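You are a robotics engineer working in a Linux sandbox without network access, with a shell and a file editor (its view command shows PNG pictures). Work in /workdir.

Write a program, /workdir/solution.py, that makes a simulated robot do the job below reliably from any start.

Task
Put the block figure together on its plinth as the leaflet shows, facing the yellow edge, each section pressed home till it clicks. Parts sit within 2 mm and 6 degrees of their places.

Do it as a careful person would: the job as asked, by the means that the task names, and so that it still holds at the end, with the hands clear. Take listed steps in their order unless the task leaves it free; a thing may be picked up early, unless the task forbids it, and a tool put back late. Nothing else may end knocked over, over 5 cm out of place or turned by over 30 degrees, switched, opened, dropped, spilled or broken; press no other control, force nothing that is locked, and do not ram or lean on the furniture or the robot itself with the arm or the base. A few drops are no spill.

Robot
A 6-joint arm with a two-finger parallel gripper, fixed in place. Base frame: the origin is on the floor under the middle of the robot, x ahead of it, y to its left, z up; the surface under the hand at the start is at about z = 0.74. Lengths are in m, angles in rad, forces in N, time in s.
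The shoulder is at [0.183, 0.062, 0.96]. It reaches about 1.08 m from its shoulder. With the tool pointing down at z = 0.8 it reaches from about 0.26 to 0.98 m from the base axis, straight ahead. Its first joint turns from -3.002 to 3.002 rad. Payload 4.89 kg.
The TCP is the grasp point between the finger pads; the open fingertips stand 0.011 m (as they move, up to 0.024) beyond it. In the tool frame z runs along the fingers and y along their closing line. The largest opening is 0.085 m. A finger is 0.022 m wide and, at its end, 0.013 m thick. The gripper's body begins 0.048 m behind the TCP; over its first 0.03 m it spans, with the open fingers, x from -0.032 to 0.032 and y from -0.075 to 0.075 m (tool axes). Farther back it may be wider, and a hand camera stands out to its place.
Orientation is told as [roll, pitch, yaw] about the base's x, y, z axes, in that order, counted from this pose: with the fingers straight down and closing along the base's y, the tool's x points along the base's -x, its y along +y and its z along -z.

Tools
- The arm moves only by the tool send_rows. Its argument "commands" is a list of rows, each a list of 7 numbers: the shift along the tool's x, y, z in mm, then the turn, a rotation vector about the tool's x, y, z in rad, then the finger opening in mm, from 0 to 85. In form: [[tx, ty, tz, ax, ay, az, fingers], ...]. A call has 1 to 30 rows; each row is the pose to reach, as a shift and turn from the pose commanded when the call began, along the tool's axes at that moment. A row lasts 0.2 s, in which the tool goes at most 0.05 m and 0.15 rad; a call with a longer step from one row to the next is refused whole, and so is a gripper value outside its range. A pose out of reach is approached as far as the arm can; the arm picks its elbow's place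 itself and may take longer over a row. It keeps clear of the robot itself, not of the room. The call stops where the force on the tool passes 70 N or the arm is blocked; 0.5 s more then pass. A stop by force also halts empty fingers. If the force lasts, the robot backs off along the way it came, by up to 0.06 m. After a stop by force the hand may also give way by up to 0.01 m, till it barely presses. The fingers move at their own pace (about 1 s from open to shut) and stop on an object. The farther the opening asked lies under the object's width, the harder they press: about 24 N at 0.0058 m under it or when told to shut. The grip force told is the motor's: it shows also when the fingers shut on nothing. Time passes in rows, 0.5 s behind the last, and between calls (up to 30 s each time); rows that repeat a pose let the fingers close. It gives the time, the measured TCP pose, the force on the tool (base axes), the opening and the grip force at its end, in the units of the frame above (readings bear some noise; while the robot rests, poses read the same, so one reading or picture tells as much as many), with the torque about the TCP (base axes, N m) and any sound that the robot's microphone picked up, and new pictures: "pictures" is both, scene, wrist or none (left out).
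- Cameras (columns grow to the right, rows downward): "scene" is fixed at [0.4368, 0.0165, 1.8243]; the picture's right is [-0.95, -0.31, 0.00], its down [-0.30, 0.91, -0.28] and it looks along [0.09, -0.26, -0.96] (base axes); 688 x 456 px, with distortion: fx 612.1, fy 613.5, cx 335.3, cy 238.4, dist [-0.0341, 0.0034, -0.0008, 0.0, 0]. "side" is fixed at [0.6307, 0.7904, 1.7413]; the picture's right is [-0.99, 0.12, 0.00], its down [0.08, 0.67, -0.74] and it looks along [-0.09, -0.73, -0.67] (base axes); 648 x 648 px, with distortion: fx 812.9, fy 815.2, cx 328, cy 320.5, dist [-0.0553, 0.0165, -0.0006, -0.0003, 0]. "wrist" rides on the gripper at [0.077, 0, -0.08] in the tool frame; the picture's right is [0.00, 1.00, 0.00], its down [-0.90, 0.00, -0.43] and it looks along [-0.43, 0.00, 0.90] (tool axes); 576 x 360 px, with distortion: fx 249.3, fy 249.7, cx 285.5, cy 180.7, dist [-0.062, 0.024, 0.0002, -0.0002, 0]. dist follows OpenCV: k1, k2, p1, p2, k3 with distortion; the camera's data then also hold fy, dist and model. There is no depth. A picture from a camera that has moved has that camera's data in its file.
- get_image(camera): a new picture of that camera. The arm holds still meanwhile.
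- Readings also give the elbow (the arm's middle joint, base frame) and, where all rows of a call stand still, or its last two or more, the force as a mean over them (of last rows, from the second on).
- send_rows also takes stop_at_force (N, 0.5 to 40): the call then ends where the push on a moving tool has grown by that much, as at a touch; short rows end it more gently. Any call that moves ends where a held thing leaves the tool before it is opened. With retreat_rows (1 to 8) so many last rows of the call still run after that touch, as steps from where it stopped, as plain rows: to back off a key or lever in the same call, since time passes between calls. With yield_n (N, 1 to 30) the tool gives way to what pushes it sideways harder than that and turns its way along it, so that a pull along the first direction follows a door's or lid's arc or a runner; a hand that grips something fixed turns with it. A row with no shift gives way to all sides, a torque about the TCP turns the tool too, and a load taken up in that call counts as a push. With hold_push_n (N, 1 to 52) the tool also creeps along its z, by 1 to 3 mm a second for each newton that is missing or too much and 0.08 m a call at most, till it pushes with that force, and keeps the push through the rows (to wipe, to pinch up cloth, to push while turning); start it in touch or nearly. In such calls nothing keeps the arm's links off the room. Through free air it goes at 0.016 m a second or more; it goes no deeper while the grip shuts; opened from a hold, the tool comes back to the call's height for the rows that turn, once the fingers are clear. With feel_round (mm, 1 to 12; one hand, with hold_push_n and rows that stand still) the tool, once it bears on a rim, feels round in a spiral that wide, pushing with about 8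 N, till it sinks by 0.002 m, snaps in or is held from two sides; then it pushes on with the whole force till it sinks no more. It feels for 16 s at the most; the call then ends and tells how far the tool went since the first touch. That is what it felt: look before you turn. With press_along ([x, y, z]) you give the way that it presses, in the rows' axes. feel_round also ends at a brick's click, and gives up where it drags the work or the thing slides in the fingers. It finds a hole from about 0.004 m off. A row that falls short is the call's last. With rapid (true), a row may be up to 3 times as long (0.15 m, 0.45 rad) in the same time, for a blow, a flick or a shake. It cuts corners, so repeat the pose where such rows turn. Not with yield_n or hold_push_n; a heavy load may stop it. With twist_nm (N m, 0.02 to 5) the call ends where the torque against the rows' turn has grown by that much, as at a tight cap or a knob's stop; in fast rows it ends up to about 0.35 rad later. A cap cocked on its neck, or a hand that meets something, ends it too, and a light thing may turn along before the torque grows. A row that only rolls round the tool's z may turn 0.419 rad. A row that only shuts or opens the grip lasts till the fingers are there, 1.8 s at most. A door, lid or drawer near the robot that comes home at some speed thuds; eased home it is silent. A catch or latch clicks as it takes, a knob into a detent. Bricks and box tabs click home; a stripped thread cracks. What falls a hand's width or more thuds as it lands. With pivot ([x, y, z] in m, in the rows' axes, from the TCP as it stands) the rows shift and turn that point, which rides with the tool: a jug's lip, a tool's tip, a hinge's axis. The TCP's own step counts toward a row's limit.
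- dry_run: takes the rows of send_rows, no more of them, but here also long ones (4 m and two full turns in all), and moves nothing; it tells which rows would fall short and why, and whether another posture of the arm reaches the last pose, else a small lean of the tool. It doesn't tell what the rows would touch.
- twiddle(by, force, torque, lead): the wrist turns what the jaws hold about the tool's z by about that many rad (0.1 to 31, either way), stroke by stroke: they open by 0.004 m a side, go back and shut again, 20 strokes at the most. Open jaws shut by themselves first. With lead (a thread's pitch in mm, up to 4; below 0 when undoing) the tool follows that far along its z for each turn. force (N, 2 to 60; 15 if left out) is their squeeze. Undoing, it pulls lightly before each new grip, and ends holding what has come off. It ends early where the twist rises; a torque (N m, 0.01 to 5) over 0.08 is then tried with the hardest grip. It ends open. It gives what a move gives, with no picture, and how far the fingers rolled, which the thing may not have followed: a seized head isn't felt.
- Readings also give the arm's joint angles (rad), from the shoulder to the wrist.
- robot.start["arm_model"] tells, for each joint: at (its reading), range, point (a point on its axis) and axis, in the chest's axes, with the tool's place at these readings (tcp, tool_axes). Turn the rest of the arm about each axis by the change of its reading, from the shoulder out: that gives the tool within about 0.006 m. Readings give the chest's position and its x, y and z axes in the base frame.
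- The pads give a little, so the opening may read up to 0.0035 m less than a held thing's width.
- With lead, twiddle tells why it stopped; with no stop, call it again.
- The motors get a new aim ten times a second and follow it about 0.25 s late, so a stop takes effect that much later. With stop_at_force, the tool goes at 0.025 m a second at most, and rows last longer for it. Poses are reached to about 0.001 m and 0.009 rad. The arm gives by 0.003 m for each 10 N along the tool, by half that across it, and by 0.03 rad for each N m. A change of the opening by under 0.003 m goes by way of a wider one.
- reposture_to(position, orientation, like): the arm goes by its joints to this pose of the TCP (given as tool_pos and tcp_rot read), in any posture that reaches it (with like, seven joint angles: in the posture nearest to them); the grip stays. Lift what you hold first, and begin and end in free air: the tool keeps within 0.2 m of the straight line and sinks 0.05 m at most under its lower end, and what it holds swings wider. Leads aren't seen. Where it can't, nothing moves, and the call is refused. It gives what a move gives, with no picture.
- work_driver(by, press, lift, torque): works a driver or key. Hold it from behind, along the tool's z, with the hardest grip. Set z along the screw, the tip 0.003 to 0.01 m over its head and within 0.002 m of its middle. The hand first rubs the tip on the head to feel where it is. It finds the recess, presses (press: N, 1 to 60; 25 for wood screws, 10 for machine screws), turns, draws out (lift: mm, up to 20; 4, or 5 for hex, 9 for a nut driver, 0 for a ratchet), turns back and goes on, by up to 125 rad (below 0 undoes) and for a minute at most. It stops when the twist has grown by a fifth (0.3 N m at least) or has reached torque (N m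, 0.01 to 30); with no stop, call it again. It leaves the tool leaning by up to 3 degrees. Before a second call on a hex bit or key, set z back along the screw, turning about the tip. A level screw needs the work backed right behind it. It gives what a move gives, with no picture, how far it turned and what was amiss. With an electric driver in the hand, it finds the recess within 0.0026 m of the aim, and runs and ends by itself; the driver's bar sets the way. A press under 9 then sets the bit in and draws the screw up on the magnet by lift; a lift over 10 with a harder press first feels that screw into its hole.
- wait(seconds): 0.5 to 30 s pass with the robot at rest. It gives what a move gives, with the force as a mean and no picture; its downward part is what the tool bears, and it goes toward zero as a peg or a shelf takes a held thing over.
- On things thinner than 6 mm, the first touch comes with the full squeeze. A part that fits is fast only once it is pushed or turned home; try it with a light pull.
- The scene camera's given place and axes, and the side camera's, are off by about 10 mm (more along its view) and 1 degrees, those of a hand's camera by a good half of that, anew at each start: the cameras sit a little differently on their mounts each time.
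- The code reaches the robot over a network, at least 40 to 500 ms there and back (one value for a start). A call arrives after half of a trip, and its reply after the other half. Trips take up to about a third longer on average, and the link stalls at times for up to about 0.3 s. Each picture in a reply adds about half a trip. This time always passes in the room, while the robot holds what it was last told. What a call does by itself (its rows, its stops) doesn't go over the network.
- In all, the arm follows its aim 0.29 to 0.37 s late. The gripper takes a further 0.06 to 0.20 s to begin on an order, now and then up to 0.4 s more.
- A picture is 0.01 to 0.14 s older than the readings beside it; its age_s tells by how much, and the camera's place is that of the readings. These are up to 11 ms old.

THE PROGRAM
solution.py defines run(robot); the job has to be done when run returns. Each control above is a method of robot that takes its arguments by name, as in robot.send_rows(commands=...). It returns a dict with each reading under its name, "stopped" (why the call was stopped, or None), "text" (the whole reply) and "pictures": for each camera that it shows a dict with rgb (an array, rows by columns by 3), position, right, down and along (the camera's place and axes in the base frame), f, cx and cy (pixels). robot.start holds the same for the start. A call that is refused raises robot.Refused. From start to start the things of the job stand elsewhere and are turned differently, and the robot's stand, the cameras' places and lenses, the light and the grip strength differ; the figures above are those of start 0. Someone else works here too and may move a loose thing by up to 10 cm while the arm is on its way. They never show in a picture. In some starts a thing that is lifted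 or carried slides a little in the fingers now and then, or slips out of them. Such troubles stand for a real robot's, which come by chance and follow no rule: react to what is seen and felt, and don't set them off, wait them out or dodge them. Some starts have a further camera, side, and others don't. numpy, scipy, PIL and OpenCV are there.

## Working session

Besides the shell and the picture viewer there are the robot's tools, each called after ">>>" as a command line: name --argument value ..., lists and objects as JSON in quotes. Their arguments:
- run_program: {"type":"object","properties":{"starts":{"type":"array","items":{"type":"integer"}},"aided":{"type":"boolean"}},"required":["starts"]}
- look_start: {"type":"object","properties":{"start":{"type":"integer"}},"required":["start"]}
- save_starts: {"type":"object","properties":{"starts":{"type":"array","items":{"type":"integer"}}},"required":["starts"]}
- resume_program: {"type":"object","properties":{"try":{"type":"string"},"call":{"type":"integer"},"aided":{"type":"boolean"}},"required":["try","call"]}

Start 0 reads:
t: 0.0
tool_pos: [0.3943, -0.3659, 1.1005]
tcp_rot: [0.0, 0.0, 0.0]
ft_force: [0.8, -0.1, -0.1]
moment: [0.01, -0.02, -0.02]
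gripper_width: 0.085
finger_force: 0.0
joint angles: [-1.105, -0.03, 0.0, 1.709, 1.679, 1.571, -1.105]
elbow: [0.063, 0.0161, 1.3845]
chest position: [-0.0, -0.0001, 0.9601]
chest axes: [[1.0, 0.0, 0.0], [0.0, 1.0, 0.0], [0.0, 0.0, 1.0]]
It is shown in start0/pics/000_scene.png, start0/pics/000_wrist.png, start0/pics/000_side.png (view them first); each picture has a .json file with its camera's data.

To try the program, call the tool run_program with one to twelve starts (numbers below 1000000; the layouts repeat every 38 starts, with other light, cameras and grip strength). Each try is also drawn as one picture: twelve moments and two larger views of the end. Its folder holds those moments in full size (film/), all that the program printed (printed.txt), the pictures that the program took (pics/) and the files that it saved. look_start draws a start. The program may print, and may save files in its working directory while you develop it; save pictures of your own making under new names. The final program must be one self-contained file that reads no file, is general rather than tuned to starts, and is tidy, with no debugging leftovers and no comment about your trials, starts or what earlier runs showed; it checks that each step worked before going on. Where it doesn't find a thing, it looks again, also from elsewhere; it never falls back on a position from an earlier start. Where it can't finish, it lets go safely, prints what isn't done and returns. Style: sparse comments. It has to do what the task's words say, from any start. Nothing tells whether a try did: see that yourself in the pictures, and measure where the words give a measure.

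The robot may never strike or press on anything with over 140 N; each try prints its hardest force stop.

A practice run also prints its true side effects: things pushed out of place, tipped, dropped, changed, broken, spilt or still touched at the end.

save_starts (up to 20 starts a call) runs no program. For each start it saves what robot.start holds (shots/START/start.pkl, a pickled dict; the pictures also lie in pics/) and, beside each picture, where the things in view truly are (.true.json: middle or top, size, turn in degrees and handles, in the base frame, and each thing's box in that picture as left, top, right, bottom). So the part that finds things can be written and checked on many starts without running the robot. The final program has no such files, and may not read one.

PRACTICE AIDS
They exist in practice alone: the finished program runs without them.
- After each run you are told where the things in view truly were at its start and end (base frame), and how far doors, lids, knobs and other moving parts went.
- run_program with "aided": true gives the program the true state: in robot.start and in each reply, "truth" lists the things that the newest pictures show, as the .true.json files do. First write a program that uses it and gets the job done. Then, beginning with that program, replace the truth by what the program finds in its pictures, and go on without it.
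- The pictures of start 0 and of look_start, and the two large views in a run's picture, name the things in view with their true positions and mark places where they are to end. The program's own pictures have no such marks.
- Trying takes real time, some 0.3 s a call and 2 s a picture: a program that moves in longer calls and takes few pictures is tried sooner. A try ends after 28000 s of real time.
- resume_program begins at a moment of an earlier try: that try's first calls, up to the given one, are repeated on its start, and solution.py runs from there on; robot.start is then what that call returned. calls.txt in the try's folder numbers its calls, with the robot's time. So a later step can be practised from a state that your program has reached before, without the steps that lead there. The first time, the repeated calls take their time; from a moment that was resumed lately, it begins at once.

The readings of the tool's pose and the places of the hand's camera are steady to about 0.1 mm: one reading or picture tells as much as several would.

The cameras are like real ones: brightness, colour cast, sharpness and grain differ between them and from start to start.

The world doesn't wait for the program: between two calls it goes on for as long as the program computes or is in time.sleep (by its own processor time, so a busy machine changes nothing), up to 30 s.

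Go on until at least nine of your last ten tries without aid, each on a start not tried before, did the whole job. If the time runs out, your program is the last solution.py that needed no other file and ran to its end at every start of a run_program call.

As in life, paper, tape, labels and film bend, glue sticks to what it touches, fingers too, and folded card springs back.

```bash
cd /workdir; ls -laR . | head -50; for f in start0/pics/*.json; do echo $f; cat $f; echo; done; nproc; free -g; python3 -c "import cv2, scipy, numpy; print(cv2.__version__, scipy.__version__, numpy.__version__)"
```

```text
.:
total 16
drwxr-xr-x  4 agent agent 4096 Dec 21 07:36 .
drwxr-xr-x 22 root  root  4096 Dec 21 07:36 ..
drwxr-xr-x  2 agent agent 4096 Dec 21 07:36 pics
drwxr-xr-x  3 agent agent 4096 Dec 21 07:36 start0

./pics:
total 8
drwxr-xr-x 2 agent agent 4096 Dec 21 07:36 .
drwxr-xr-x 4 agent agent 4096 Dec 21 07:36 ..

./start0:
total 12
drwxr-xr-x 3 agent agent 4096 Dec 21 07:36 .
drwxr-xr-x 4 agent agent 4096 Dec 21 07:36 ..
drwxr-xr-x 2 agent agent 4096 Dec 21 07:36 pics

./start0/pics:
total 1328
drwxr-xr-x 2 agent agent   4096 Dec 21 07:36 .
drwxr-xr-x 3 agent agent   4096 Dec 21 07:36 ..
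-rw-r--r-- 1 agent agent    275 Jan  1  1970 000_scene.json
-rw-r--r-- 1 agent agent 446593 Jan  1  1970 000_scene.png
-rw-r--r-- 1 agent agent    278 Jan  1  1970 000_side.json
-rw-r--r-- 1 agent agent 577019 Jan  1  1970 000_side.png
-rw-r--r-- 1 agent agent    274 Jan  1  1970 000_wrist.json
-rw-r--r-- 1 agent agent 309702 Jan  1  1970 000_wrist.png
start0/pics/000_scene.json
{"position": [0.4368, 0.0165, 1.8243], "right": [-0.9496, -0.3134, 0.0], "down": [-0.3011, 0.9124, -0.2771], "along": [0.0869, -0.2632, -0.9608], "f": 612.1, "cx": 335.3, "cy": 238.4, "fy": 613.5, "dist": [-0.0341, 0.0034, -0.0008, 0.0, 0], "model": "radial", "age_s": 0.038}
start0/pics/000_side.json
{"position": [0.6307, 0.7904, 1.7413], "right": [-0.9933, 0.1158, 0.0], "down": [0.0781, 0.6699, -0.7384], "along": [-0.0855, -0.7334, -0.6744], "f": 812.9, "cx": 328.0, "cy": 320.5, "fy": 815.2, "dist": [-0.0553, 0.0165, -0.0006, -0.0003, 0], "model": "radial", "age_s": 0.027}
start0/pics/000_wrist.json
{"position": [0.318, -0.3667, 1.1805], "right": [0.0007, 1.0, -0.0001], "down": [0.9028, -0.0006, 0.4301], "along": [0.4301, -0.0004, -0.9028], "f": 249.3, "cx": 285.5, "cy": 180.7, "fy": 249.7, "dist": [-0.062, 0.024, 0.0002, -0.0002, 0], "model": "radial", "age_s": 0.017}
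2
               total        used        free      shared  buff/cache   available
Mem:               3           0           3           0           0           3
Swap:              0           0           0
4.12.0 1.16.1 2.3.5
```

View /workdir/start0/pics/000_scene.png

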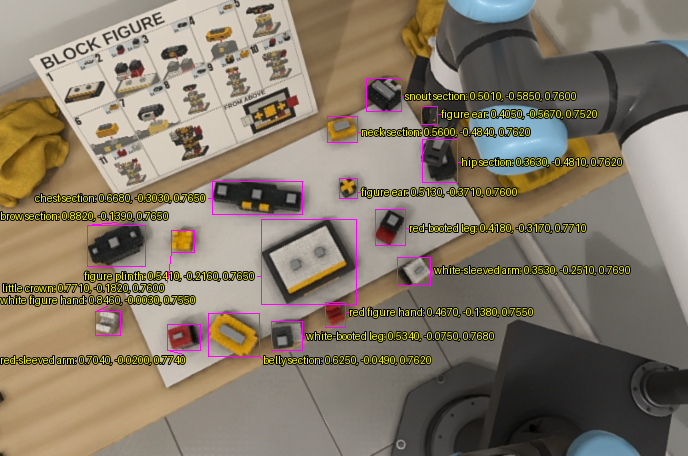

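View /workdir/start0/pics/000_wrist.png

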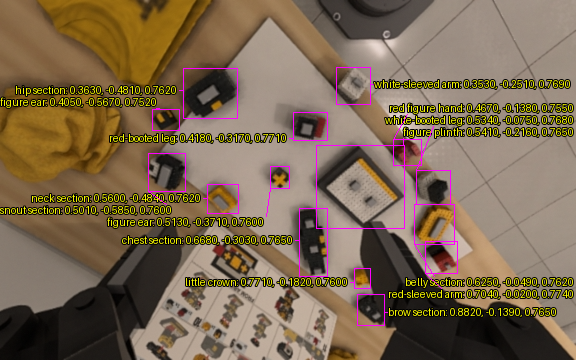

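View /workdir/start0/pics/000_side.png

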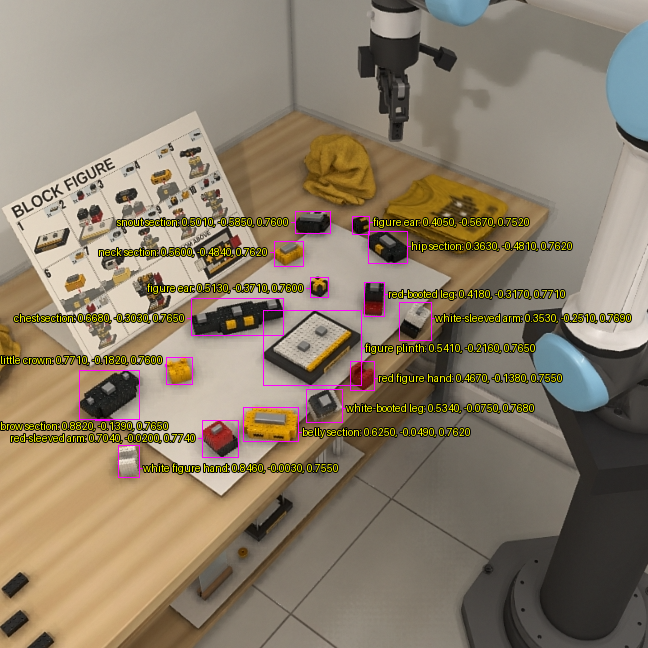

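>>> save_starts --starts '[0,1,2,3,4,5,6,7,8,9,10,11,12,13,14,15,16,17,18,19]'

```text
shots/0: start.pkl, pics/000_scene.true.json, pics/000_wrist.true.json, pics/000_side.true.json
shots/1: start.pkl, pics/000_scene.true.json, pics/000_wrist.true.json, pics/000_side.true.json
shots/2: start.pkl, pics/000_scene.true.json, pics/000_wrist.true.json, pics/000_side.true.json
shots/3: start.pkl, pics/000_scene.true.json, pics/000_wrist.true.json, pics/000_side.true.json
shots/4: start.pkl, pics/000_scene.true.json, pics/000_wrist.true.json, pics/000_side.true.json
shots/5: start.pkl, pics/000_scene.true.json, pics/000_wrist.true.json, pics/000_side.true.json
shots/6: start.pkl, pics/000_scene.true.json, pics/000_wrist.true.json, pics/000_side.true.json
shots/7: start.pkl, pics/000_scene.true.json, pics/000_wrist.true.json, pics/000_side.true.json
shots/8: start.pkl, pics/000_scene.true.json, pics/000_wrist.true.json, pics/000_side.true.json
shots/9: start.pkl, pics/000_scene.true.json, pics/000_wrist.true.json, pics/000_side.true.json
shots/10: start.pkl, pics/000_scene.true.json, pics/000_wrist.true.json, pics/000_side.true.json
shots/11: start.pkl, pics/000_scene.true.json, pics/000_wrist.true.json, pics/000_side.true.json
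shots/12: start.pkl, pics/000_scene.true.json, pics/000_wrist.true.json, pics/000_side.true.json
shots/13: start.pkl, pics/000_scene.true.json, pics/000_wrist.true.json, pics/000_side.true.json
shots/14: start.pkl, pics/000_scene.true.json, pics/000_wrist.true.json, pics/000_side.true.json
shots/15: start.pkl, pics/000_scene.true.json, pics/000_wrist.true.json, pics/000_side.true.json
shots/16: start.pkl, pics/000_scene.true.json, pics/000_wrist.true.json, pics/000_side.true.json
shots/17: start.pkl, pics/000_scene.true.json, pics/000_wrist.true.json, pics/000_side.true.json
shots/18: start.pkl, pics/000_scene.true.json, pics/000_wrist.true.json, pics/000_side.true.json
shots/19: start.pkl, pics/000_scene.true.json, pics/000_wrist.true.json, pics/000_side.true.json
```

```bash
cd /workdir; ls -R shots | head -40; cat shots/0/pics/*scene.true.json
```

```text
shots:
0
1
10
11
12
13
14
15
16
17
18
19
2
3
4
5
6
7
8
9

shots/0:
pics
start.pkl

shots/0/pics:
000_scene.json
000_scene.png
000_scene.true.json
000_side.json
000_side.png
000_side.true.json
000_wrist.json
000_wrist.png
000_wrist.true.json

shots/1:
pics
start.pkl
{"time_s": 0.0, "things": [{"name": "figure plinth", "centre": [0.541, -0.216, 0.765], "size": [0.14, 0.105, 0.034], "yaw": -135.0, "tilt": 0, "foot_top_z": [0.748, 0.781], "box": [261, 219, 356, 304]}, {"name": "white-booted leg", "centre": [0.534, -0.075, 0.768], "size": [0.032, 0.048, 0.046], "yaw": -66.0, "tilt": 27, "foot_top_z": [0.74, 0.795], "box": [271, 321, 302, 350]}, {"name": "red-booted leg", "centre": [0.418, -0.317, 0.771], "size": [0.032, 0.048, 0.046], "yaw": 167.0, "tilt": 0, "foot_top_z": [0.748, 0.793], "box": [375, 209, 405, 245]}, {"name": "hip section", "centre": [0.363, -0.481, 0.762], "size": [0.08, 0.048, 0.028], "yaw": 120.0, "tilt":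 0, "foot_top_z": [0.748, 0.775], "box": [422, 139, 457, 182]}, {"name": "belly section", "centre": [0.625, -0.049, 0.762], "size": [0.08, 0.048, 0.028], "yaw": 167.0, "tilt": 0, "foot_top_z": [0.748, 0.775], "box": [208, 313, 259, 356]}, {"name": "chest section", "centre": [0.668, -0.303, 0.765], "size": [0.16, 0.048, 0.034], "yaw": -170.0, "tilt": 0, "foot_top_z": [0.748, 0.781], "box": [212, 181, 302, 214]}, {"name": "neck section", "centre": [0.56, -0.484, 0.762], "size": [0.048, 0.032, 0.028], "yaw": 35.0, "tilt": 0, "foot_top_z": [0.748, 0.775], "box": [327, 116, 357, 142]}, {"name": "snout section", "centre": [0.501, -0.585, 0.76], "size": [0.064, 0.056, 0.028], "yaw": -30.0, "tilt": 12, "foot_top_z": [0.739, 0.782], "box": [366, 78, 401, 111]}, {"name": "brow section", "centre": [0.882, -0.139, 0.765], "size": [0.096, 0.048, 0.034], "yaw": 42.0, "tilt": 0, "foot_top_z": [0.748, 0.781], "box": [87, 225, 145, 266]}, {"name": "little crown", "centre": [0.771, -0.182, 0.76], "size": [0.032, 0.032, 0.024], "yaw": -76.0, "tilt": 0, "foot_top_z": [0.748, 0.772], "box": [171, 230, 194, 252]}, {"name": "figure ear", "centre": [0.513, -0.371, 0.76], "size": [0.024, 0.024, 0.024], "yaw": 138.0, "tilt": 0, "foot_top_z": [0.748, 0.772], "box": [339, 178, 357, 198]}, {"name": "figure ear", "centre": [0.405, -0.567, 0.752], "size": [0.024, 0.024, 0.024], "yaw": 25.0, "tilt": 90, "foot_top_z": [0.74, 0.764], "box": [421, 106, 437, 124]}, {"name": "white-sleeved arm", "centre": [0.353, -0.251, 0.769], "size": [0.04, 0.032, 0.052], "yaw": 54.0, "tilt": 15, "foot_top_z": [0.74, 0.798], "box": [397, 257, 430, 285]}, {"name": "red-sleeved arm", "centre": [0.704, -0.02, 0.774], "size": [0.04, 0.032, 0.052], "yaw": 36.0, "tilt": 0, "foot_top_z": [0.748, 0.799], "box": [167, 324, 200, 350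]}, {"name": "white figure hand", "centre": [0.846, -0.003, 0.755], "size": [0.032, 0.024, 0.03], "yaw": 94.0, "tilt": 0, "foot_top_z": [0.74, 0.77], "box": [95, 311, 120, 335]}, {"name": "red figure hand", "centre": [0.467, -0.138, 0.755], "size": [0.032, 0.024, 0.03], "yaw": 128.0, "tilt": 0, "foot_top_z": [0.74, 0.77], "box": [325, 302, 345, 327]}]}
```

>>> save_starts --starts '[20,21,22,23,24,25,26,27,28,29,30,31,32,33,34,35,36,37]'

```text
shots/20: start.pkl, pics/000_scene.true.json, pics/000_wrist.true.json, pics/000_side.true.json
shots/21: start.pkl, pics/000_scene.true.json, pics/000_wrist.true.json, pics/000_side.true.json
shots/22: start.pkl, pics/000_scene.true.json, pics/000_wrist.true.json, pics/000_side.true.json
shots/23: start.pkl, pics/000_scene.true.json, pics/000_wrist.true.json, pics/000_side.true.json
shots/24: start.pkl, pics/000_scene.true.json, pics/000_wrist.true.json, pics/000_side.true.json
shots/25: start.pkl, pics/000_scene.true.json, pics/000_wrist.true.json, pics/000_side.true.json
shots/26: start.pkl, pics/000_scene.true.json, pics/000_wrist.true.json, pics/000_side.true.json
shots/27: start.pkl, pics/000_scene.true.json, pics/000_wrist.true.json, pics/000_side.true.json
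shots/28: start.pkl, pics/000_scene.true.json, pics/000_wrist.true.json, pics/000_side.true.json
shots/29: start.pkl, pics/000_scene.true.json, pics/000_wrist.true.json, pics/000_side.true.json
shots/30: start.pkl, pics/000_scene.true.json, pics/000_wrist.true.json, pics/000_side.true.json
shots/31: start.pkl, pics/000_scene.true.json, pics/000_wrist.true.json, pics/000_side.true.json
shots/32: start.pkl, pics/000_scene.true.json, pics/000_wrist.true.json, pics/000_side.true.json
shots/33: start.pkl, pics/000_scene.true.json, pics/000_wrist.true.json, pics/000_side.true.json
shots/34: start.pkl, pics/000_scene.true.json, pics/000_wrist.true.json, pics/000_side.true.json
shots/35: start.pkl, pics/000_scene.true.json, pics/000_wrist.true.json, pics/000_side.true.json
shots/36: start.pkl, pics/000_scene.true.json, pics/000_wrist.true.json, pics/000_side.true.json
shots/37: start.pkl, pics/000_scene.true.json, pics/000_wrist.true.json, pics/000_side.true.json
```

```bash
cd /workdir; python3 -c "
import pickle
s=pickle.load(open('shots/0/start.pkl','rb'))
for k,v in s.items():
    if k=='pictures':
        for c,p in v.items(): print(c,{a:(b if a!='rgb' else b.shape) for a,b in p.items()})
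    else: print(k,repr(v))
"; which gcc cc g++ clang; pip list 2>/dev/null
```

```text
stopped None
text 't: 0.0\ntool_pos: [0.3943, -0.3659, 1.1005]\ntcp_rot: [0.0, 0.0, 0.0]\nft_force: [0.8, -0.1, -0.1]\nmoment: [0.01, -0.02, -0.02]\ngripper_width: 0.085\nfinger_force: 0.0\njoint angles: [-1.105, -0.03, 0.0, 1.709, 1.679, 1.571, -1.105]\nelbow: [0.063, 0.0161, 1.3845]\nchest position: [-0.0, -0.0001, 0.9601]\nchest axes: [[1.0, 0.0, 0.0], [0.0, 1.0, 0.0], [0.0, 0.0, 1.0]]'
t 0.0
tool_pos [0.3943, -0.3659, 1.1005]
tcp_rot [0.0, 0.0, 0.0]
ft_force [0.8, -0.1, -0.1]
moment [0.01, -0.02, -0.02]
gripper_width 0.085
finger_force 0.0
joint angles [-1.105, -0.03, 0.0, 1.709, 1.679, 1.571, -1.105]
elbow [0.063, 0.0161, 1.3845]
chest position [-0.0, -0.0001, 0.9601]
chest axes [[1.0, 0.0, 0.0], [0.0, 1.0, 0.0], [0.0, 0.0, 1.0]]
scene {'position': array([0.4368, 0.0165, 1.8243]), 'right': array([-0.9496, -0.3134,  0.    ]), 'down': array([-0.3011,  0.9124, -0.2771]), 'along': array([ 0.0869, -0.2632, -0.9608]), 'f': 612.1, 'cx': 335.3, 'cy': 238.4, 'fy': 613.5, 'dist': array([-0.0341,  0.0034, -0.0008,  0.    ,  0.    ]), 'model': 'radial', 'age_s': 0.038, 'rgb': (456, 688, 3)}
wrist {'position': array([ 0.318 , -0.3667,  1.1805]), 'right': array([ 7.e-04,  1.e+00, -1.e-04]), 'down': array([ 9.028e-01, -6.000e-04,  4.301e-01]), 'along': array([ 4.301e-01, -4.000e-04, -9.028e-01]), 'f': 249.3, 'cx': 285.5, 'cy': 180.7, 'fy': 249.7, 'dist': array([-0.062 ,  0.024 ,  0.0002, -0.0002,  0.    ]), 'model': 'radial', 'age_s': 0.017, 'rgb': (360, 576, 3)}
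side {'position': array([0.6307, 0.7904, 1.7413]), 'right': array([-0.9933,  0.1158,  0.    ]), 'down': array([ 0.0781,  0.6699, -0.7384]), 'along': array([-0.0855, -0.7334, -0.6744]), 'f': 812.9, 'cx': 328.0, 'cy': 320.5, 'fy': 815.2, 'dist': array([-0.0553,  0.0165, -0.0006, -0.0003,  0.    ]), 'model': 'radial', 'age_s': 0.027, 'rgb': (648, 648, 3)}
arm_model {'at': [-1.10462, -0.02915, 0.0, 1.70815, 1.67901, 1.5708, -1.10462], 'range': [[-2.96706, 2.96706], [-1.65806, 1.95477], [0.0, 0.0], [0.03491, 2.86234], [-1.15192, 4.76475], [-2.96706, 2.96706], [-3.05433, 3.05433]], 'point': [[0.06, 0.0, 0.0], [0.1833, 0.062, 0.0], [0.1833, 0.062, 0.0], [0.0607, 0.0142, 0.4248], [0.2359, -0.3339, 0.3825], [0.3493, -0.2768, 0.3825], [0.3943, -0.3661, 0.2825]], 'axis': [[0.0, 0.0, 1.0], [0.8933, 0.4495, 0.0], [0.0, 0.0, 0.0], [0.8933, 0.4495, 0.0], [-0.8933, -0.4495, 0.0], [-0.4495, 0.8933, -0.0001], [0.0, 0.0, -1.0]], 'slides': [False, False, False, False, False, False, False], 'tcp': [0.3943, -0.3661, 0.1404], 'tool_axes': [[-1.0, 0.0, 0.0], [0.0, 1.0, 0.0], [0.0, 0.0, -1.0]]}which: no gcc in (/usr/local/sbin:/usr/local/bin:/usr/sbin:/usr/bin:/sbin:/bin)
which: no cc in (/usr/local/sbin:/usr/local/bin:/usr/sbin:/usr/bin:/sbin:/bin)
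which: no g++ in (/usr/local/sbin:/usr/local/bin:/usr/sbin:/usr/bin:/sbin:/bin)
which: no clang in (/usr/local/sbin:/usr/local/bin:/usr/sbin:/usr/bin:/sbin:/bin)
```

```bash
cd /workdir; mkdir -p v; cat > mont.py <<'E'
import pickle, numpy as np, cv2, sys
def mont(ims, cols):
    h=max(i.shape[0] for i in ims); w=max(i.shape[1] for i in ims)
    rows=(len(ims)+cols-1)//cols
    o=np.zeros((rows*h,cols*w,3),np.uint8)
    for k,i in enumerate(ims):
        o[k//cols*h:k//cols*h+i.shape[0],k%cols*w:k%cols*w+i.shape[1]]=i
    return o
E
python3 -c "
from mont import *
for s in range(38):
    d=pickle.load(open(f'shots/{s}/start.pkl','rb'))
    print(s,d['tool_pos'],d['tcp_rot'],{c:(p['rgb'].shape[:2],p['f'],np.round(p['position'],2).tolist()) for c,p in d['pictures'].items()})
ims=[]
for s in range(0,6):
    d=pickle.load(open(f'shots/{s}/start.pkl','rb'))
    ims.append(d['pictures']['scene']['rgb'][...,::-1])
cv2.imwrite('v/m.png',mont(ims,3))
"
```

```text
0 [0.3943, -0.3659, 1.1005] [0.0, 0.0, 0.0] {'scene': ((456, 688), 612.1, [0.44, 0.02, 1.82]), 'wrist': ((360, 576), 249.3, [0.32, -0.37, 1.18]), 'side': ((648, 648), 812.9, [0.63, 0.79, 1.74])}
1 [0.5702, -0.2208, 1.0646] [0.0, 0.0, 0.0] {'scene': ((456, 688), 455.8, [0.92, -0.23, 1.76]), 'wrist': ((360, 576), 249.3, [0.49, -0.22, 1.14]), 'side': ((648, 648), 718.8, [0.08, -0.44, 1.61])}
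2 [0.571, 0.1458, 1.0192] [-0.002, 0.0, -0.002] {'scene': ((456, 688), 577.1, [0.42, -0.19, 1.77]), 'wrist': ((360, 576), 249.3, [0.49, 0.15, 1.1]), 'side': ((648, 648), 686.1, [0.68, 0.32, 1.6])}
3 [0.4862, -0.1297, 1.024] [0.0, 0.0, 0.0] {'scene': ((456, 688), 460.9, [0.29, -0.27, 1.74]), 'wrist': ((360, 576), 249.3, [0.41, -0.13, 1.1]), 'side': ((648, 648), 582.3, [0.87, 0.45, 1.4])}
4 [0.5911, -0.0806, 1.0459] [0.0, 0.0, 0.0] {'scene': ((456, 688), 483.3, [0.68, -0.25, 1.84]), 'wrist': ((360, 576), 249.3, [0.51, -0.08, 1.13]), 'side': ((648, 648), 812.9, [1.06, 0.74, 1.69])}
5 [0.5323, -0.1416, 1.0364] [0.0, 0.0, 0.0] {'scene': ((456, 688), 540.2, [0.71, -0.21, 1.83]), 'wrist': ((360, 576), 249.3, [0.46, -0.14, 1.12]), 'side': ((648, 648), 541.9, [0.52, 0.58, 1.48])}
6 [0.5673, -0.1317, 1.0071] [0.0, 0.0, 0.0] {'scene': ((456, 688), 419.5, [0.5, -0.07, 1.83]), 'wrist': ((360, 576), 249.3, [0.49, -0.13, 1.09]), 'side': ((648, 648), 641.2, [0.97, 0.33, 1.57])}
7 [0.4117, -0.1503, 1.1002] [0.0, 0.0, 0.0] {'scene': ((456, 688), 564.7, [0.55, 0.12, 1.75]), 'wrist': ((360, 576), 249.3, [0.33, -0.15, 1.18]), 'side': ((648, 648), 812.9, [0.93, 1.19, 1.84])}
8 [0.5776, -0.089, 1.0831] [0.0, 0.0, 0.0] {'scene': ((456, 688), 449.3, [0.71, 0.03, 1.75]), 'wrist': ((360, 576), 249.3, [0.5, -0.09, 1.16]), 'side': ((648, 648), 812.9, [0.99, 0.6, 1.74])}
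9 [0.5361, -0.2077, 1.031] [0.0, 0.0, 0.0] {'scene': ((456, 688), 574.3, [0.73, -0.02, 1.74]), 'wrist': ((360, 576), 249.3, [0.46, -0.21, 1.11]), 'side': ((648, 648), 812.9, [1.27, 0.92, 1.73])}
10 [0.0274, -0.4517, 1.028] [0.0, 0.0, 0.0] {'scene': ((456, 688), 562.3, [0.26, -0.34, 1.88]), 'wrist': ((360, 576), 249.3, [-0.05, -0.45, 1.11]), 'side': ((648, 648), 602.5, [0.52, 0.48, 1.45])}
11 [0.5918, -0.2117, 1.0107] [0.0, 0.0, 0.0] {'scene': ((456, 688), 511.5, [0.79, -0.51, 1.77]), 'wrist': ((360, 576), 249.3, [0.51, -0.21, 1.09]), 'side': ((648, 648), 812.9, [1.18, 1.14, 1.74])}
12 [0.4807, -0.1919, 1.0982] [0.0, 0.0, 0.0] {'scene': ((456, 688), 550.5, [0.57, -0.13, 1.83]), 'wrist': ((360, 576), 249.3, [0.4, -0.19, 1.18]), 'side': ((648, 648), 613.9, [-0.2, -0.35, 1.37])}
13 [0.3618, -0.3613, 1.0407] [0.0, 0.0, 0.0] {'scene': ((456, 688), 535.3, [0.6, -0.15, 1.77]), 'wrist': ((360, 576), 249.3, [0.28, -0.36, 1.12]), 'side': ((648, 648), 812.9, [0.84, 0.41, 1.86])}
14 [0.1317, -0.4757, 1.0441] [0.0, 0.0, 0.0] {'scene': ((456, 688), 526.4, [0.28, -0.38, 1.79]), 'wrist': ((360, 576), 249.3, [0.05, -0.48, 1.12]), 'side': ((648, 648), 636.6, [0.81, 0.3, 1.51])}
15 [0.5598, 0.0267, 1.0621] [0.0, 0.0, 0.0] {'scene': ((456, 688), 460.0, [0.3, -0.29, 1.75]), 'wrist': ((360, 576), 249.3, [0.48, 0.03, 1.14]), 'side': ((648, 648), 694.0, [0.85, 0.35, 1.55])}
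16 [0.3695, -0.362, 0.9976] [0.0, 0.0, 0.0] {'scene': ((456, 688), 499.8, [0.52, -0.05, 1.78]), 'wrist': ((360, 576), 249.3, [0.29, -0.36, 1.08]), 'side': ((648, 648), 812.9, [0.96, 0.94, 1.9])}
17 [0.4466, -0.321, 1.0162] [0.0, 0.0, 0.0] {'scene': ((456, 688), 437.8, [0.63, -0.28, 1.83]), 'wrist': ((360, 576), 249.3, [0.37, -0.32, 1.1]), 'side': ((648, 648), 812.9, [0.97, 0.71, 1.63])}
18 [0.1424, -0.4942, 1.1008] [0.001, 0.0, 0.0] {'scene': ((456, 688), 540.0, [0.31, -0.23, 1.84]), 'wrist': ((360, 576), 249.3, [0.06, -0.5, 1.18]), 'side': ((648, 648), 812.9, [0.74, 0.46, 1.98])}
19 [0.5925, -0.0067, 1.0582] [0.0, 0.0, 0.0] {'scene': ((456, 688), 612.1, [0.58, -0.07, 1.8]), 'wrist': ((360, 576), 249.3, [0.52, -0.01, 1.14]), 'side': ((648, 648), 623.3, [1.0, 0.35, 1.55])}
20 [0.1777, -0.4977, 1.054] [0.0, 0.0, 0.0] {'scene': ((456, 688), 571.9, [0.28, -0.29, 1.79]), 'wrist': ((360, 576), 249.3, [0.1, -0.5, 1.13]), 'side': ((648, 648), 581.2, [0.74, 0.51, 1.36])}
21 [0.2756, -0.5847, 1.0312] [0.0, 0.0, 0.0] {'scene': ((456, 688), 581.1, [0.6, -0.1, 1.84]), 'wrist': ((360, 576), 249.3, [0.2, -0.58, 1.11]), 'side': ((648, 648), 682.5, [0.84, 0.42, 1.48])}
22 [0.1686, -0.5916, 1.085] [0.0, 0.0, 0.0] {'scene': ((456, 688), 499.6, [0.48, -0.08, 1.84]), 'wrist': ((360, 576), 249.3, [0.09, -0.59, 1.16]), 'side': ((648, 648), 812.9, [1.05, 0.7, 1.58])}
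23 [0.5035, -0.1436, 1.0265] [0.0, 0.0, 0.0] {'scene': ((456, 688), 514.2, [0.62, -0.15, 1.77]), 'wrist': ((360, 576), 249.3, [0.43, -0.14, 1.11]), 'side': ((648, 648), 611.7, [1.11, 0.23, 1.49])}
24 [0.4765, -0.2, 1.0478] [0.0, 0.0, 0.0] {'scene': ((456, 688), 500.7, [0.45, -0.27, 1.78]), 'wrist': ((360, 576), 249.3, [0.4, -0.2, 1.13]), 'side': ((648, 648), 641.7, [0.93, 0.35, 1.35])}
25 [0.5773, -0.1074, 1.029] [0.0, 0.0, 0.0] {'scene': ((456, 688), 596.7, [0.51, -0.18, 1.81]), 'wrist': ((360, 576), 249.3, [0.5, -0.11, 1.11]), 'side': ((648, 648), 804.7, [0.9, 0.67, 1.63])}
26 [0.4045, -0.4619, 1.0523] [0.0, 0.0, 0.0] {'scene': ((456, 688), 429.1, [0.65, -0.17, 1.82]), 'wrist': ((360, 576), 249.3, [0.33, -0.46, 1.13]), 'side': ((648, 648), 812.9, [0.78, 0.92, 1.59])}
27 [0.5124, -0.1803, 1.0261] [0.0, 0.0, 0.0] {'scene': ((456, 688), 428.1, [0.38, -0.3, 1.76]), 'wrist': ((360, 576), 249.3, [0.44, -0.18, 1.11]), 'side': ((648, 648), 597.2, [0.98, 0.28, 1.59])}
28 [0.3005, -0.3461, 1.0916] [0.0, 0.0, 0.0] {'scene': ((456, 688), 612.1, [0.39, -0.07, 2.12]), 'wrist': ((360, 576), 249.3, [0.22, -0.35, 1.17]), 'side': ((648, 648), 618.6, [0.96, 0.32, 1.58])}
29 [0.2196, -0.4594, 1.0247] [0.0, 0.0, 0.0] {'scene': ((456, 688), 559.2, [0.61, -0.31, 1.84]), 'wrist': ((360, 576), 249.3, [0.14, -0.46, 1.1]), 'side': ((648, 648), 812.9, [0.87, 0.63, 1.7])}
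30 [0.5556, 0.0719, 1.0575] [-0.002, 0.0, 0.0] {'scene': ((456, 688), 562.4, [0.45, -0.17, 1.81]), 'wrist': ((360, 576), 249.3, [0.48, 0.07, 1.14]), 'side': ((648, 648), 551.9, [-0.16, -0.35, 1.41])}
31 [0.2251, -0.4595, 1.0124] [0.0, 0.0, 0.0] {'scene': ((456, 688), 594.6, [0.43, -0.19, 1.8]), 'wrist': ((360, 576), 249.3, [0.15, -0.46, 1.09]), 'side': ((648, 648), 812.9, [0.84, 0.32, 1.95])}
32 [0.4935, -0.2446, 1.0476] [0.0, 0.0, 0.0] {'scene': ((456, 688), 521.8, [0.39, -0.34, 1.74]), 'wrist': ((360, 576), 249.3, [0.42, -0.24, 1.13]), 'side': ((648, 648), 648.8, [0.75, 0.32, 1.58])}
33 [0.5483, -0.2791, 1.0724] [0.0, 0.0, 0.0] {'scene': ((456, 688), 487.9, [0.83, -0.34, 1.81]), 'wrist': ((360, 576), 249.3, [0.47, -0.28, 1.15]), 'side': ((648, 648), 648.3, [0.72, 0.44, 1.42])}
34 [0.1718, -0.4645, 1.0646] [0.0, 0.0, 0.0] {'scene': ((456, 688), 612.1, [0.41, -0.24, 1.85]), 'wrist': ((360, 576), 249.3, [0.1, -0.46, 1.14]), 'side': ((648, 648), 812.9, [1.16, 1.03, 1.84])}
35 [0.3437, -0.3802, 1.0223] [-0.002, 0.0, 0.002] {'scene': ((456, 688), 612.1, [0.4, 0.06, 2.17]), 'wrist': ((360, 576), 249.3, [0.27, -0.38, 1.1]), 'side': ((648, 648), 608.5, [0.8, 0.53, 1.51])}
36 [0.5588, -0.3043, 0.9966] [0.0, 0.0, 0.0] {'scene': ((456, 688), 506.0, [0.87, -0.34, 1.75]), 'wrist': ((360, 576), 249.3, [0.48, -0.31, 1.08]), 'side': ((648, 648), 641.4, [-0.07, -0.34, 1.49])}
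37 [0.5574, -0.0603, 1.0777] [0.0, 0.0, 0.0] {'scene': ((456, 688), 476.2, [0.32, -0.31, 1.75]), 'wrist': ((360, 576), 249.3, [0.48, -0.06, 1.16]), 'side': ((648, 648), 649.3, [1.16, -0.12, 1.62])}
```

View /workdir/v/m.png

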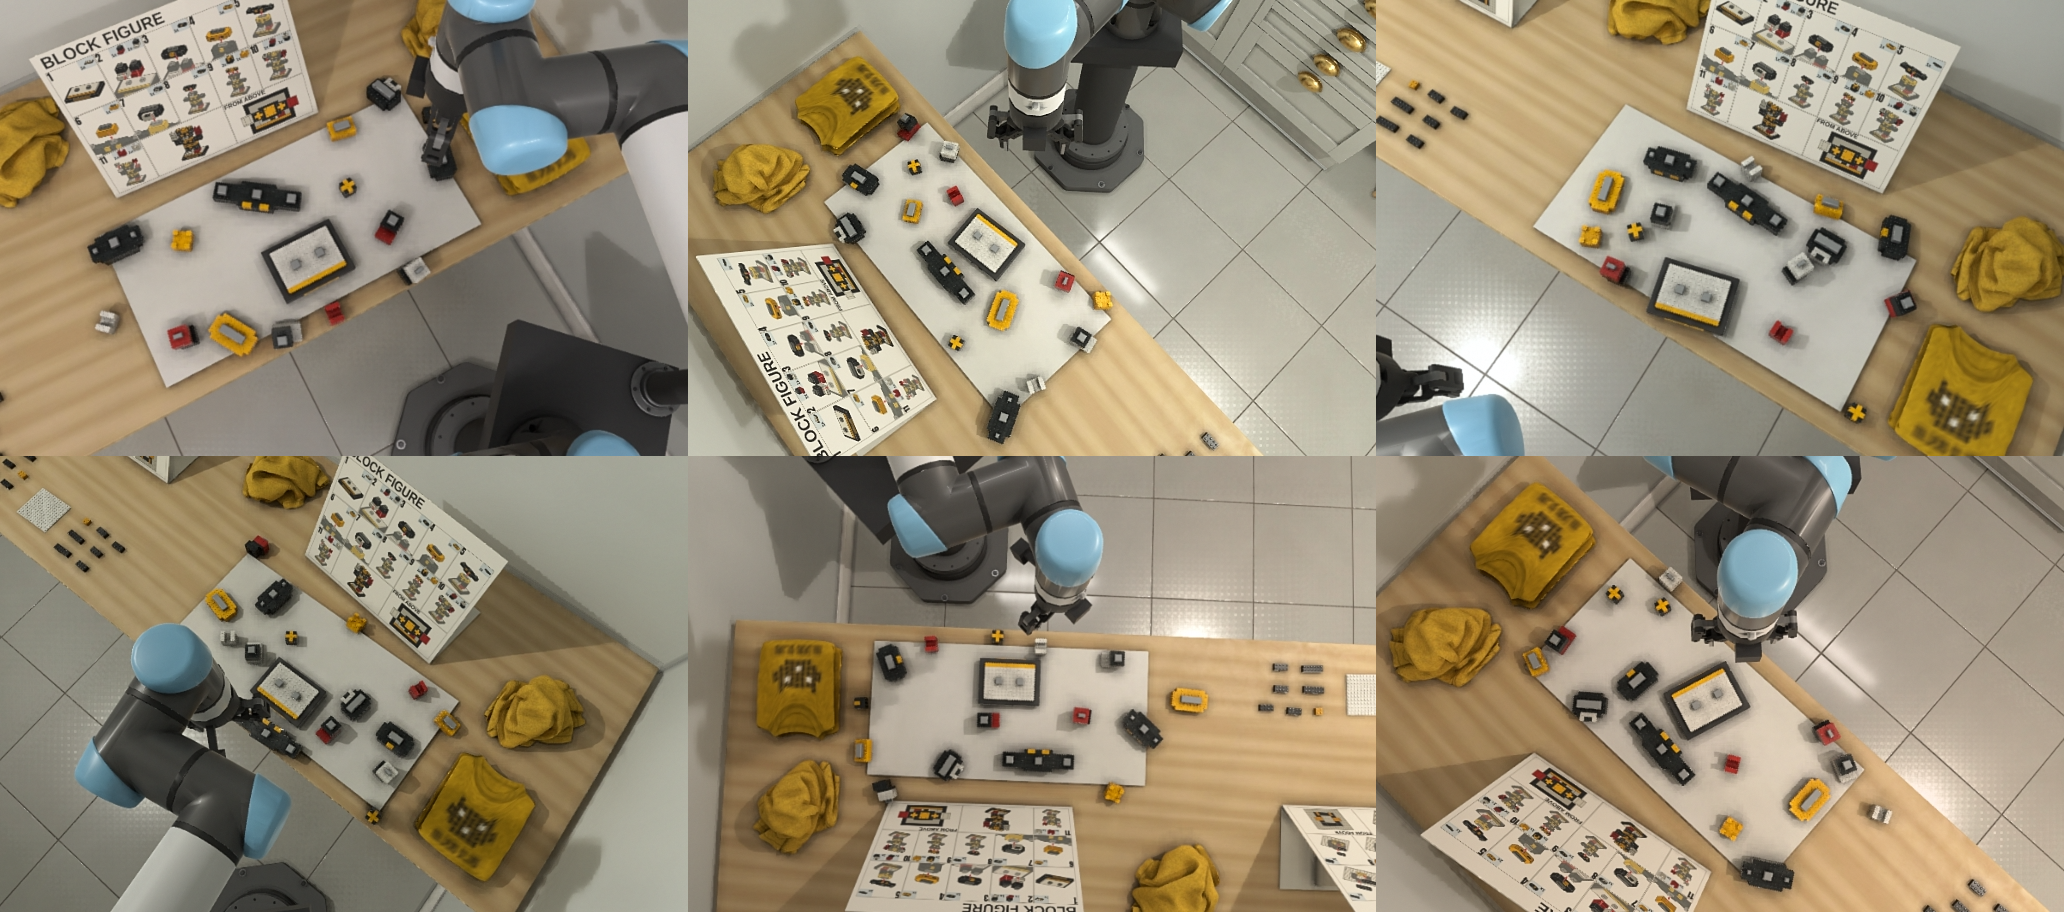

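```bash
cd /workdir; cat > truth.py <<'E'
import json,glob
def truth(s):
    out=[]
    for c in ('scene','side','wrist'):
        try: t=json.load(open(f'/workdir/shots/{s}/pics/000_{c}.true.json'))['things']
        except: continue
        for x in t:
            if not any(o['name']==x['name'] and o['centre']==x['centre'] for o in out): out.append(x)
    return out
E
python3 -c "
from truth import *
import collections
keys=set()
for s in range(38):
    t=truth(s)
    for x in t: keys|=set(x)
    p=[x for x in t if x['name']=='figure plinth'][0]
    print(s,len(t),p['centre'],p['yaw'],p['tilt'],p['foot_top_z'],[(x['name'],x['tilt']) for x in t if x['tilt']>0])
print(keys)
c=collections.Counter()
for s in range(38):
    for x in truth(s): c[(x['name'],tuple(x['size']))]+=1
for k,v in sorted(c.items()): print(k,v)
"
```

```text
0 16 [0.541, -0.216, 0.765] -135.0 0 [0.748, 0.781] [('white-booted leg', 27), ('snout section', 12), ('figure ear', 90), ('white-sleeved arm', 15)]
1 16 [0.663, -0.317, 0.765] -125.0 0 [0.748, 0.781] [('red-booted leg', 15), ('little crown', 15)]
2 16 [0.681, -0.224, 0.765] -121.0 0 [0.748, 0.781] [('red-booted leg', 14), ('hip section', 8), ('neck section', 18)]
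3 16 [0.612, -0.216, 0.765] -135.0 0 [0.748, 0.781] [('chest section', 11), ('neck section', 16), ('little crown', 24), ('figure ear', 20), ('red-sleeved arm', 90)]
4 16 [0.612, -0.216, 0.765] -135.0 0 [0.748, 0.781] [('neck section', 20), ('little crown', 13), ('figure ear', 90), ('white-sleeved arm', 90)]
5 16 [0.594, -0.199, 0.765] -65.0 0 [0.748, 0.781] []
6 16 [0.622, -0.33, 0.765] 51.0 0 [0.748, 0.781] [('little crown', 19), ('white-sleeved arm', 66)]
7 16 [0.682, -0.216, 0.765] -135.0 0 [0.748, 0.781] [('white-booted leg', 12)]
8 16 [0.572, -0.387, 0.765] 57.0 0 [0.748, 0.782] [('white-booted leg', 13), ('little crown', 25), ('red-sleeved arm', 13), ('white figure hand', 19), ('red figure hand', 20)]
9 16 [0.575, -0.32, 0.765] 59.0 0 [0.748, 0.781] [('figure ear', 21), ('red figure hand', 17)]
10 16 [0.576, -0.334, 0.764] -50.0 1 [0.745, 0.782] [('figure plinth', 1), ('red-booted leg', 13), ('red-sleeved arm', 90), ('white figure hand', 23)]
11 16 [0.655, -0.261, 0.765] -154.0 0 [0.748, 0.781] [('red-booted leg', 90), ('neck section', 20), ('red figure hand', 20)]
12 16 [0.563, -0.36, 0.765] 58.0 0 [0.748, 0.781] [('red-booted leg', 17), ('snout section', 9), ('red figure hand', 16)]
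13 16 [0.593, -0.33, 0.765] 126.0 0 [0.748, 0.782] [('brow section', 7), ('white figure hand', 21)]
14 16 [0.571, -0.321, 0.763] 135.0 1 [0.745, 0.782] [('figure plinth', 1), ('white-booted leg', 24), ('red-booted leg', 11), ('figure ear', 20)]
15 16 [0.662, -0.245, 0.765] 126.0 0 [0.748, 0.781] [('neck section', 12), ('brow section', 14), ('figure ear', 90), ('figure ear', 21), ('white figure hand', 13)]
16 16 [0.507, -0.334, 0.765] -106.0 0 [0.748, 0.781] [('white-booted leg', 11), ('belly section', 7), ('white-sleeved arm', 18), ('white figure hand', 14)]
17 16 [0.677, -0.257, 0.765] 110.0 0 [0.748, 0.781] [('hip section', 8), ('white figure hand', 90)]
18 16 [0.576, -0.269, 0.765] -52.0 0 [0.748, 0.782] [('figure ear', 90), ('white figure hand', 15)]
19 16 [0.581, -0.218, 0.765] -44.0 0 [0.748, 0.781] [('red-booted leg', 18), ('belly section', 7), ('red figure hand', 22)]
20 16 [0.593, -0.153, 0.765] 33.0 0 [0.748, 0.782] [('figure ear', 22), ('red-sleeved arm', 15)]
21 16 [0.677, -0.287, 0.765] -135.0 0 [0.748, 0.781] [('neck section', 17), ('figure ear', 90), ('white figure hand', 23)]
22 16 [0.689, -0.296, 0.765] 119.0 0 [0.748, 0.781] [('white-booted leg', 15), ('neck section', 13), ('brow section', 7)]
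23 16 [0.706, -0.282, 0.765] 138.0 0 [0.748, 0.782] [('neck section', 17), ('red figure hand', 15)]
24 16 [0.544, -0.305, 0.765] -20.0 0 [0.748, 0.781] [('white-booted leg', 12), ('belly section', 15), ('figure ear', 21)]
25 16 [0.617, -0.374, 0.765] -136.0 0 [0.748, 0.781] [('red-booted leg', 12), ('white-sleeved arm', 90)]
26 16 [0.569, -0.149, 0.765] 141.0 0 [0.748, 0.781] [('white-booted leg', 90), ('white-sleeved arm', 13)]
27 16 [0.701, -0.235, 0.765] 43.0 0 [0.748, 0.781] [('red-booted leg', 21), ('figure ear', 90), ('figure ear', 90)]
28 16 [0.682, -0.286, 0.765] -135.0 0 [0.748, 0.781] [('brow section', 10)]
29 16 [0.682, -0.357, 0.765] -135.0 0 [0.748, 0.781] [('white-booted leg', 16), ('neck section', 18), ('snout section', 14), ('little crown', 14), ('red-sleeved arm', 90), ('white figure hand', 20)]
30 16 [0.541, -0.286, 0.765] -135.0 0 [0.748, 0.781] [('figure ear', 16), ('white figure hand', 24)]
31 16 [0.576, -0.392, 0.765] -135.0 0 [0.748, 0.781] [('belly section', 9)]
32 16 [0.665, -0.275, 0.765] -44.0 0 [0.748, 0.781] [('neck section', 17), ('figure ear', 90), ('white-sleeved arm', 90), ('red figure hand', 90)]
33 16 [0.576, -0.322, 0.765] -135.0 0 [0.748, 0.781] [('red-booted leg', 12), ('belly section', 9), ('figure ear', 22), ('white-sleeved arm', 90)]
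34 16 [0.647, -0.322, 0.765] -135.0 0 [0.748, 0.781] [('white-booted leg', 12), ('hip section', 9), ('neck section', 14)]
35 16 [0.657, -0.223, 0.765] -133.0 0 [0.748, 0.781] [('white-booted leg', 16), ('neck section', 14), ('little crown', 20), ('white-sleeved arm', 13), ('red figure hand', 20)]
36 16 [0.541, -0.357, 0.765] -135.0 0 [0.748, 0.781] []
37 16 [0.576, -0.251, 0.765] -135.0 0 [0.748, 0.781] [('figure ear', 24), ('red-sleeved arm', 90), ('white figure hand', 17), ('red figure hand', 90)]
{'foot_top_z', 'name', 'size', 'box', 'yaw', 'centre', 'tilt'}
('belly section', (0.08, 0.048, 0.028)) 38
('brow section', (0.096, 0.048, 0.034)) 38
('chest section', (0.16, 0.048, 0.034)) 38
('figure ear', (0.024, 0.024, 0.024)) 76
('figure plinth', (0.14, 0.105, 0.034)) 38
('hip section', (0.08, 0.048, 0.028)) 38
('little crown', (0.032, 0.032, 0.024)) 38
('neck section', (0.048, 0.032, 0.028)) 38
('red figure hand', (0.032, 0.024, 0.03)) 38
('red-booted leg', (0.032, 0.048, 0.046)) 38
('red-sleeved arm', (0.04, 0.032, 0.052)) 38
('snout section', (0.064, 0.056, 0.028)) 38
('white figure hand', (0.032, 0.024, 0.03)) 38
('white-booted leg', (0.032, 0.048, 0.046)) 38
('white-sleeved arm', (0.04, 0.032, 0.052)) 38
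```

>>> look_start --start 4

```text
t: 0.0
tool_pos: [0.5911, -0.0806, 1.0459]
tcp_rot: [0.0, 0.0, 0.0]
ft_force: [0.4, -0.5, 0.6]
moment: [-0.03, -0.03, -0.02]
gripper_width: 0.0853
finger_force: 0.1
joint angles: [-0.403, 0.094, 0.0, 1.723, 1.817, 1.571, -0.403]
elbow: [0.1008, -0.0115, 1.3822]
chest position: [0.0001, 0.0001, 0.9599]
chest axes: [[1.0, 0.0, 0.0], [0.0, 1.0, 0.0], [0.0, 0.0, 1.0]]
pictures: runs/003_start4/pics/000_scene.png, runs/003_start4/pics/000_wrist.png, runs/003_start4/pics/000_side.png
```

View /workdir/runs/003_start4/pics/000_side.png

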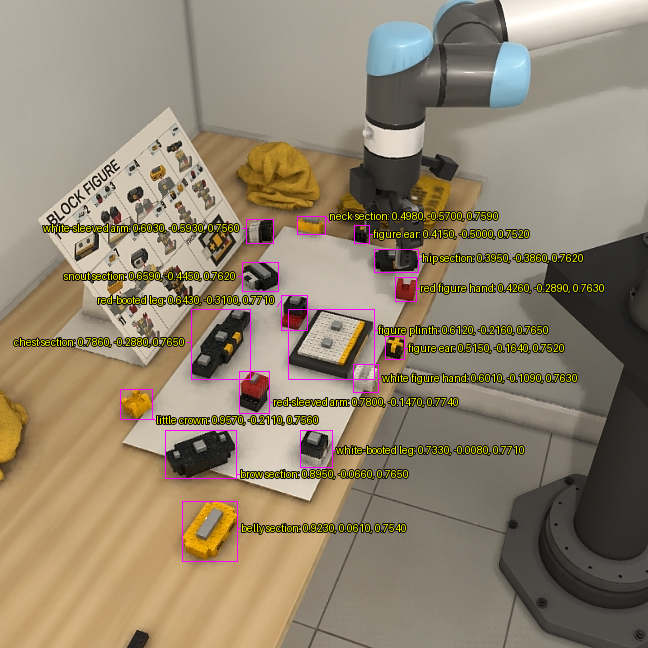

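```bash
cd /workdir; python3 -c "
from mont import *
ims=[]
for s in range(0,9):
    d=pickle.load(open(f'shots/{s}/start.pkl','rb'))
    ims.append(d['pictures']['wrist']['rgb'][...,::-1])
cv2.imwrite('v/m.png',mont(ims,3))
"
```

```text
(no output)
```

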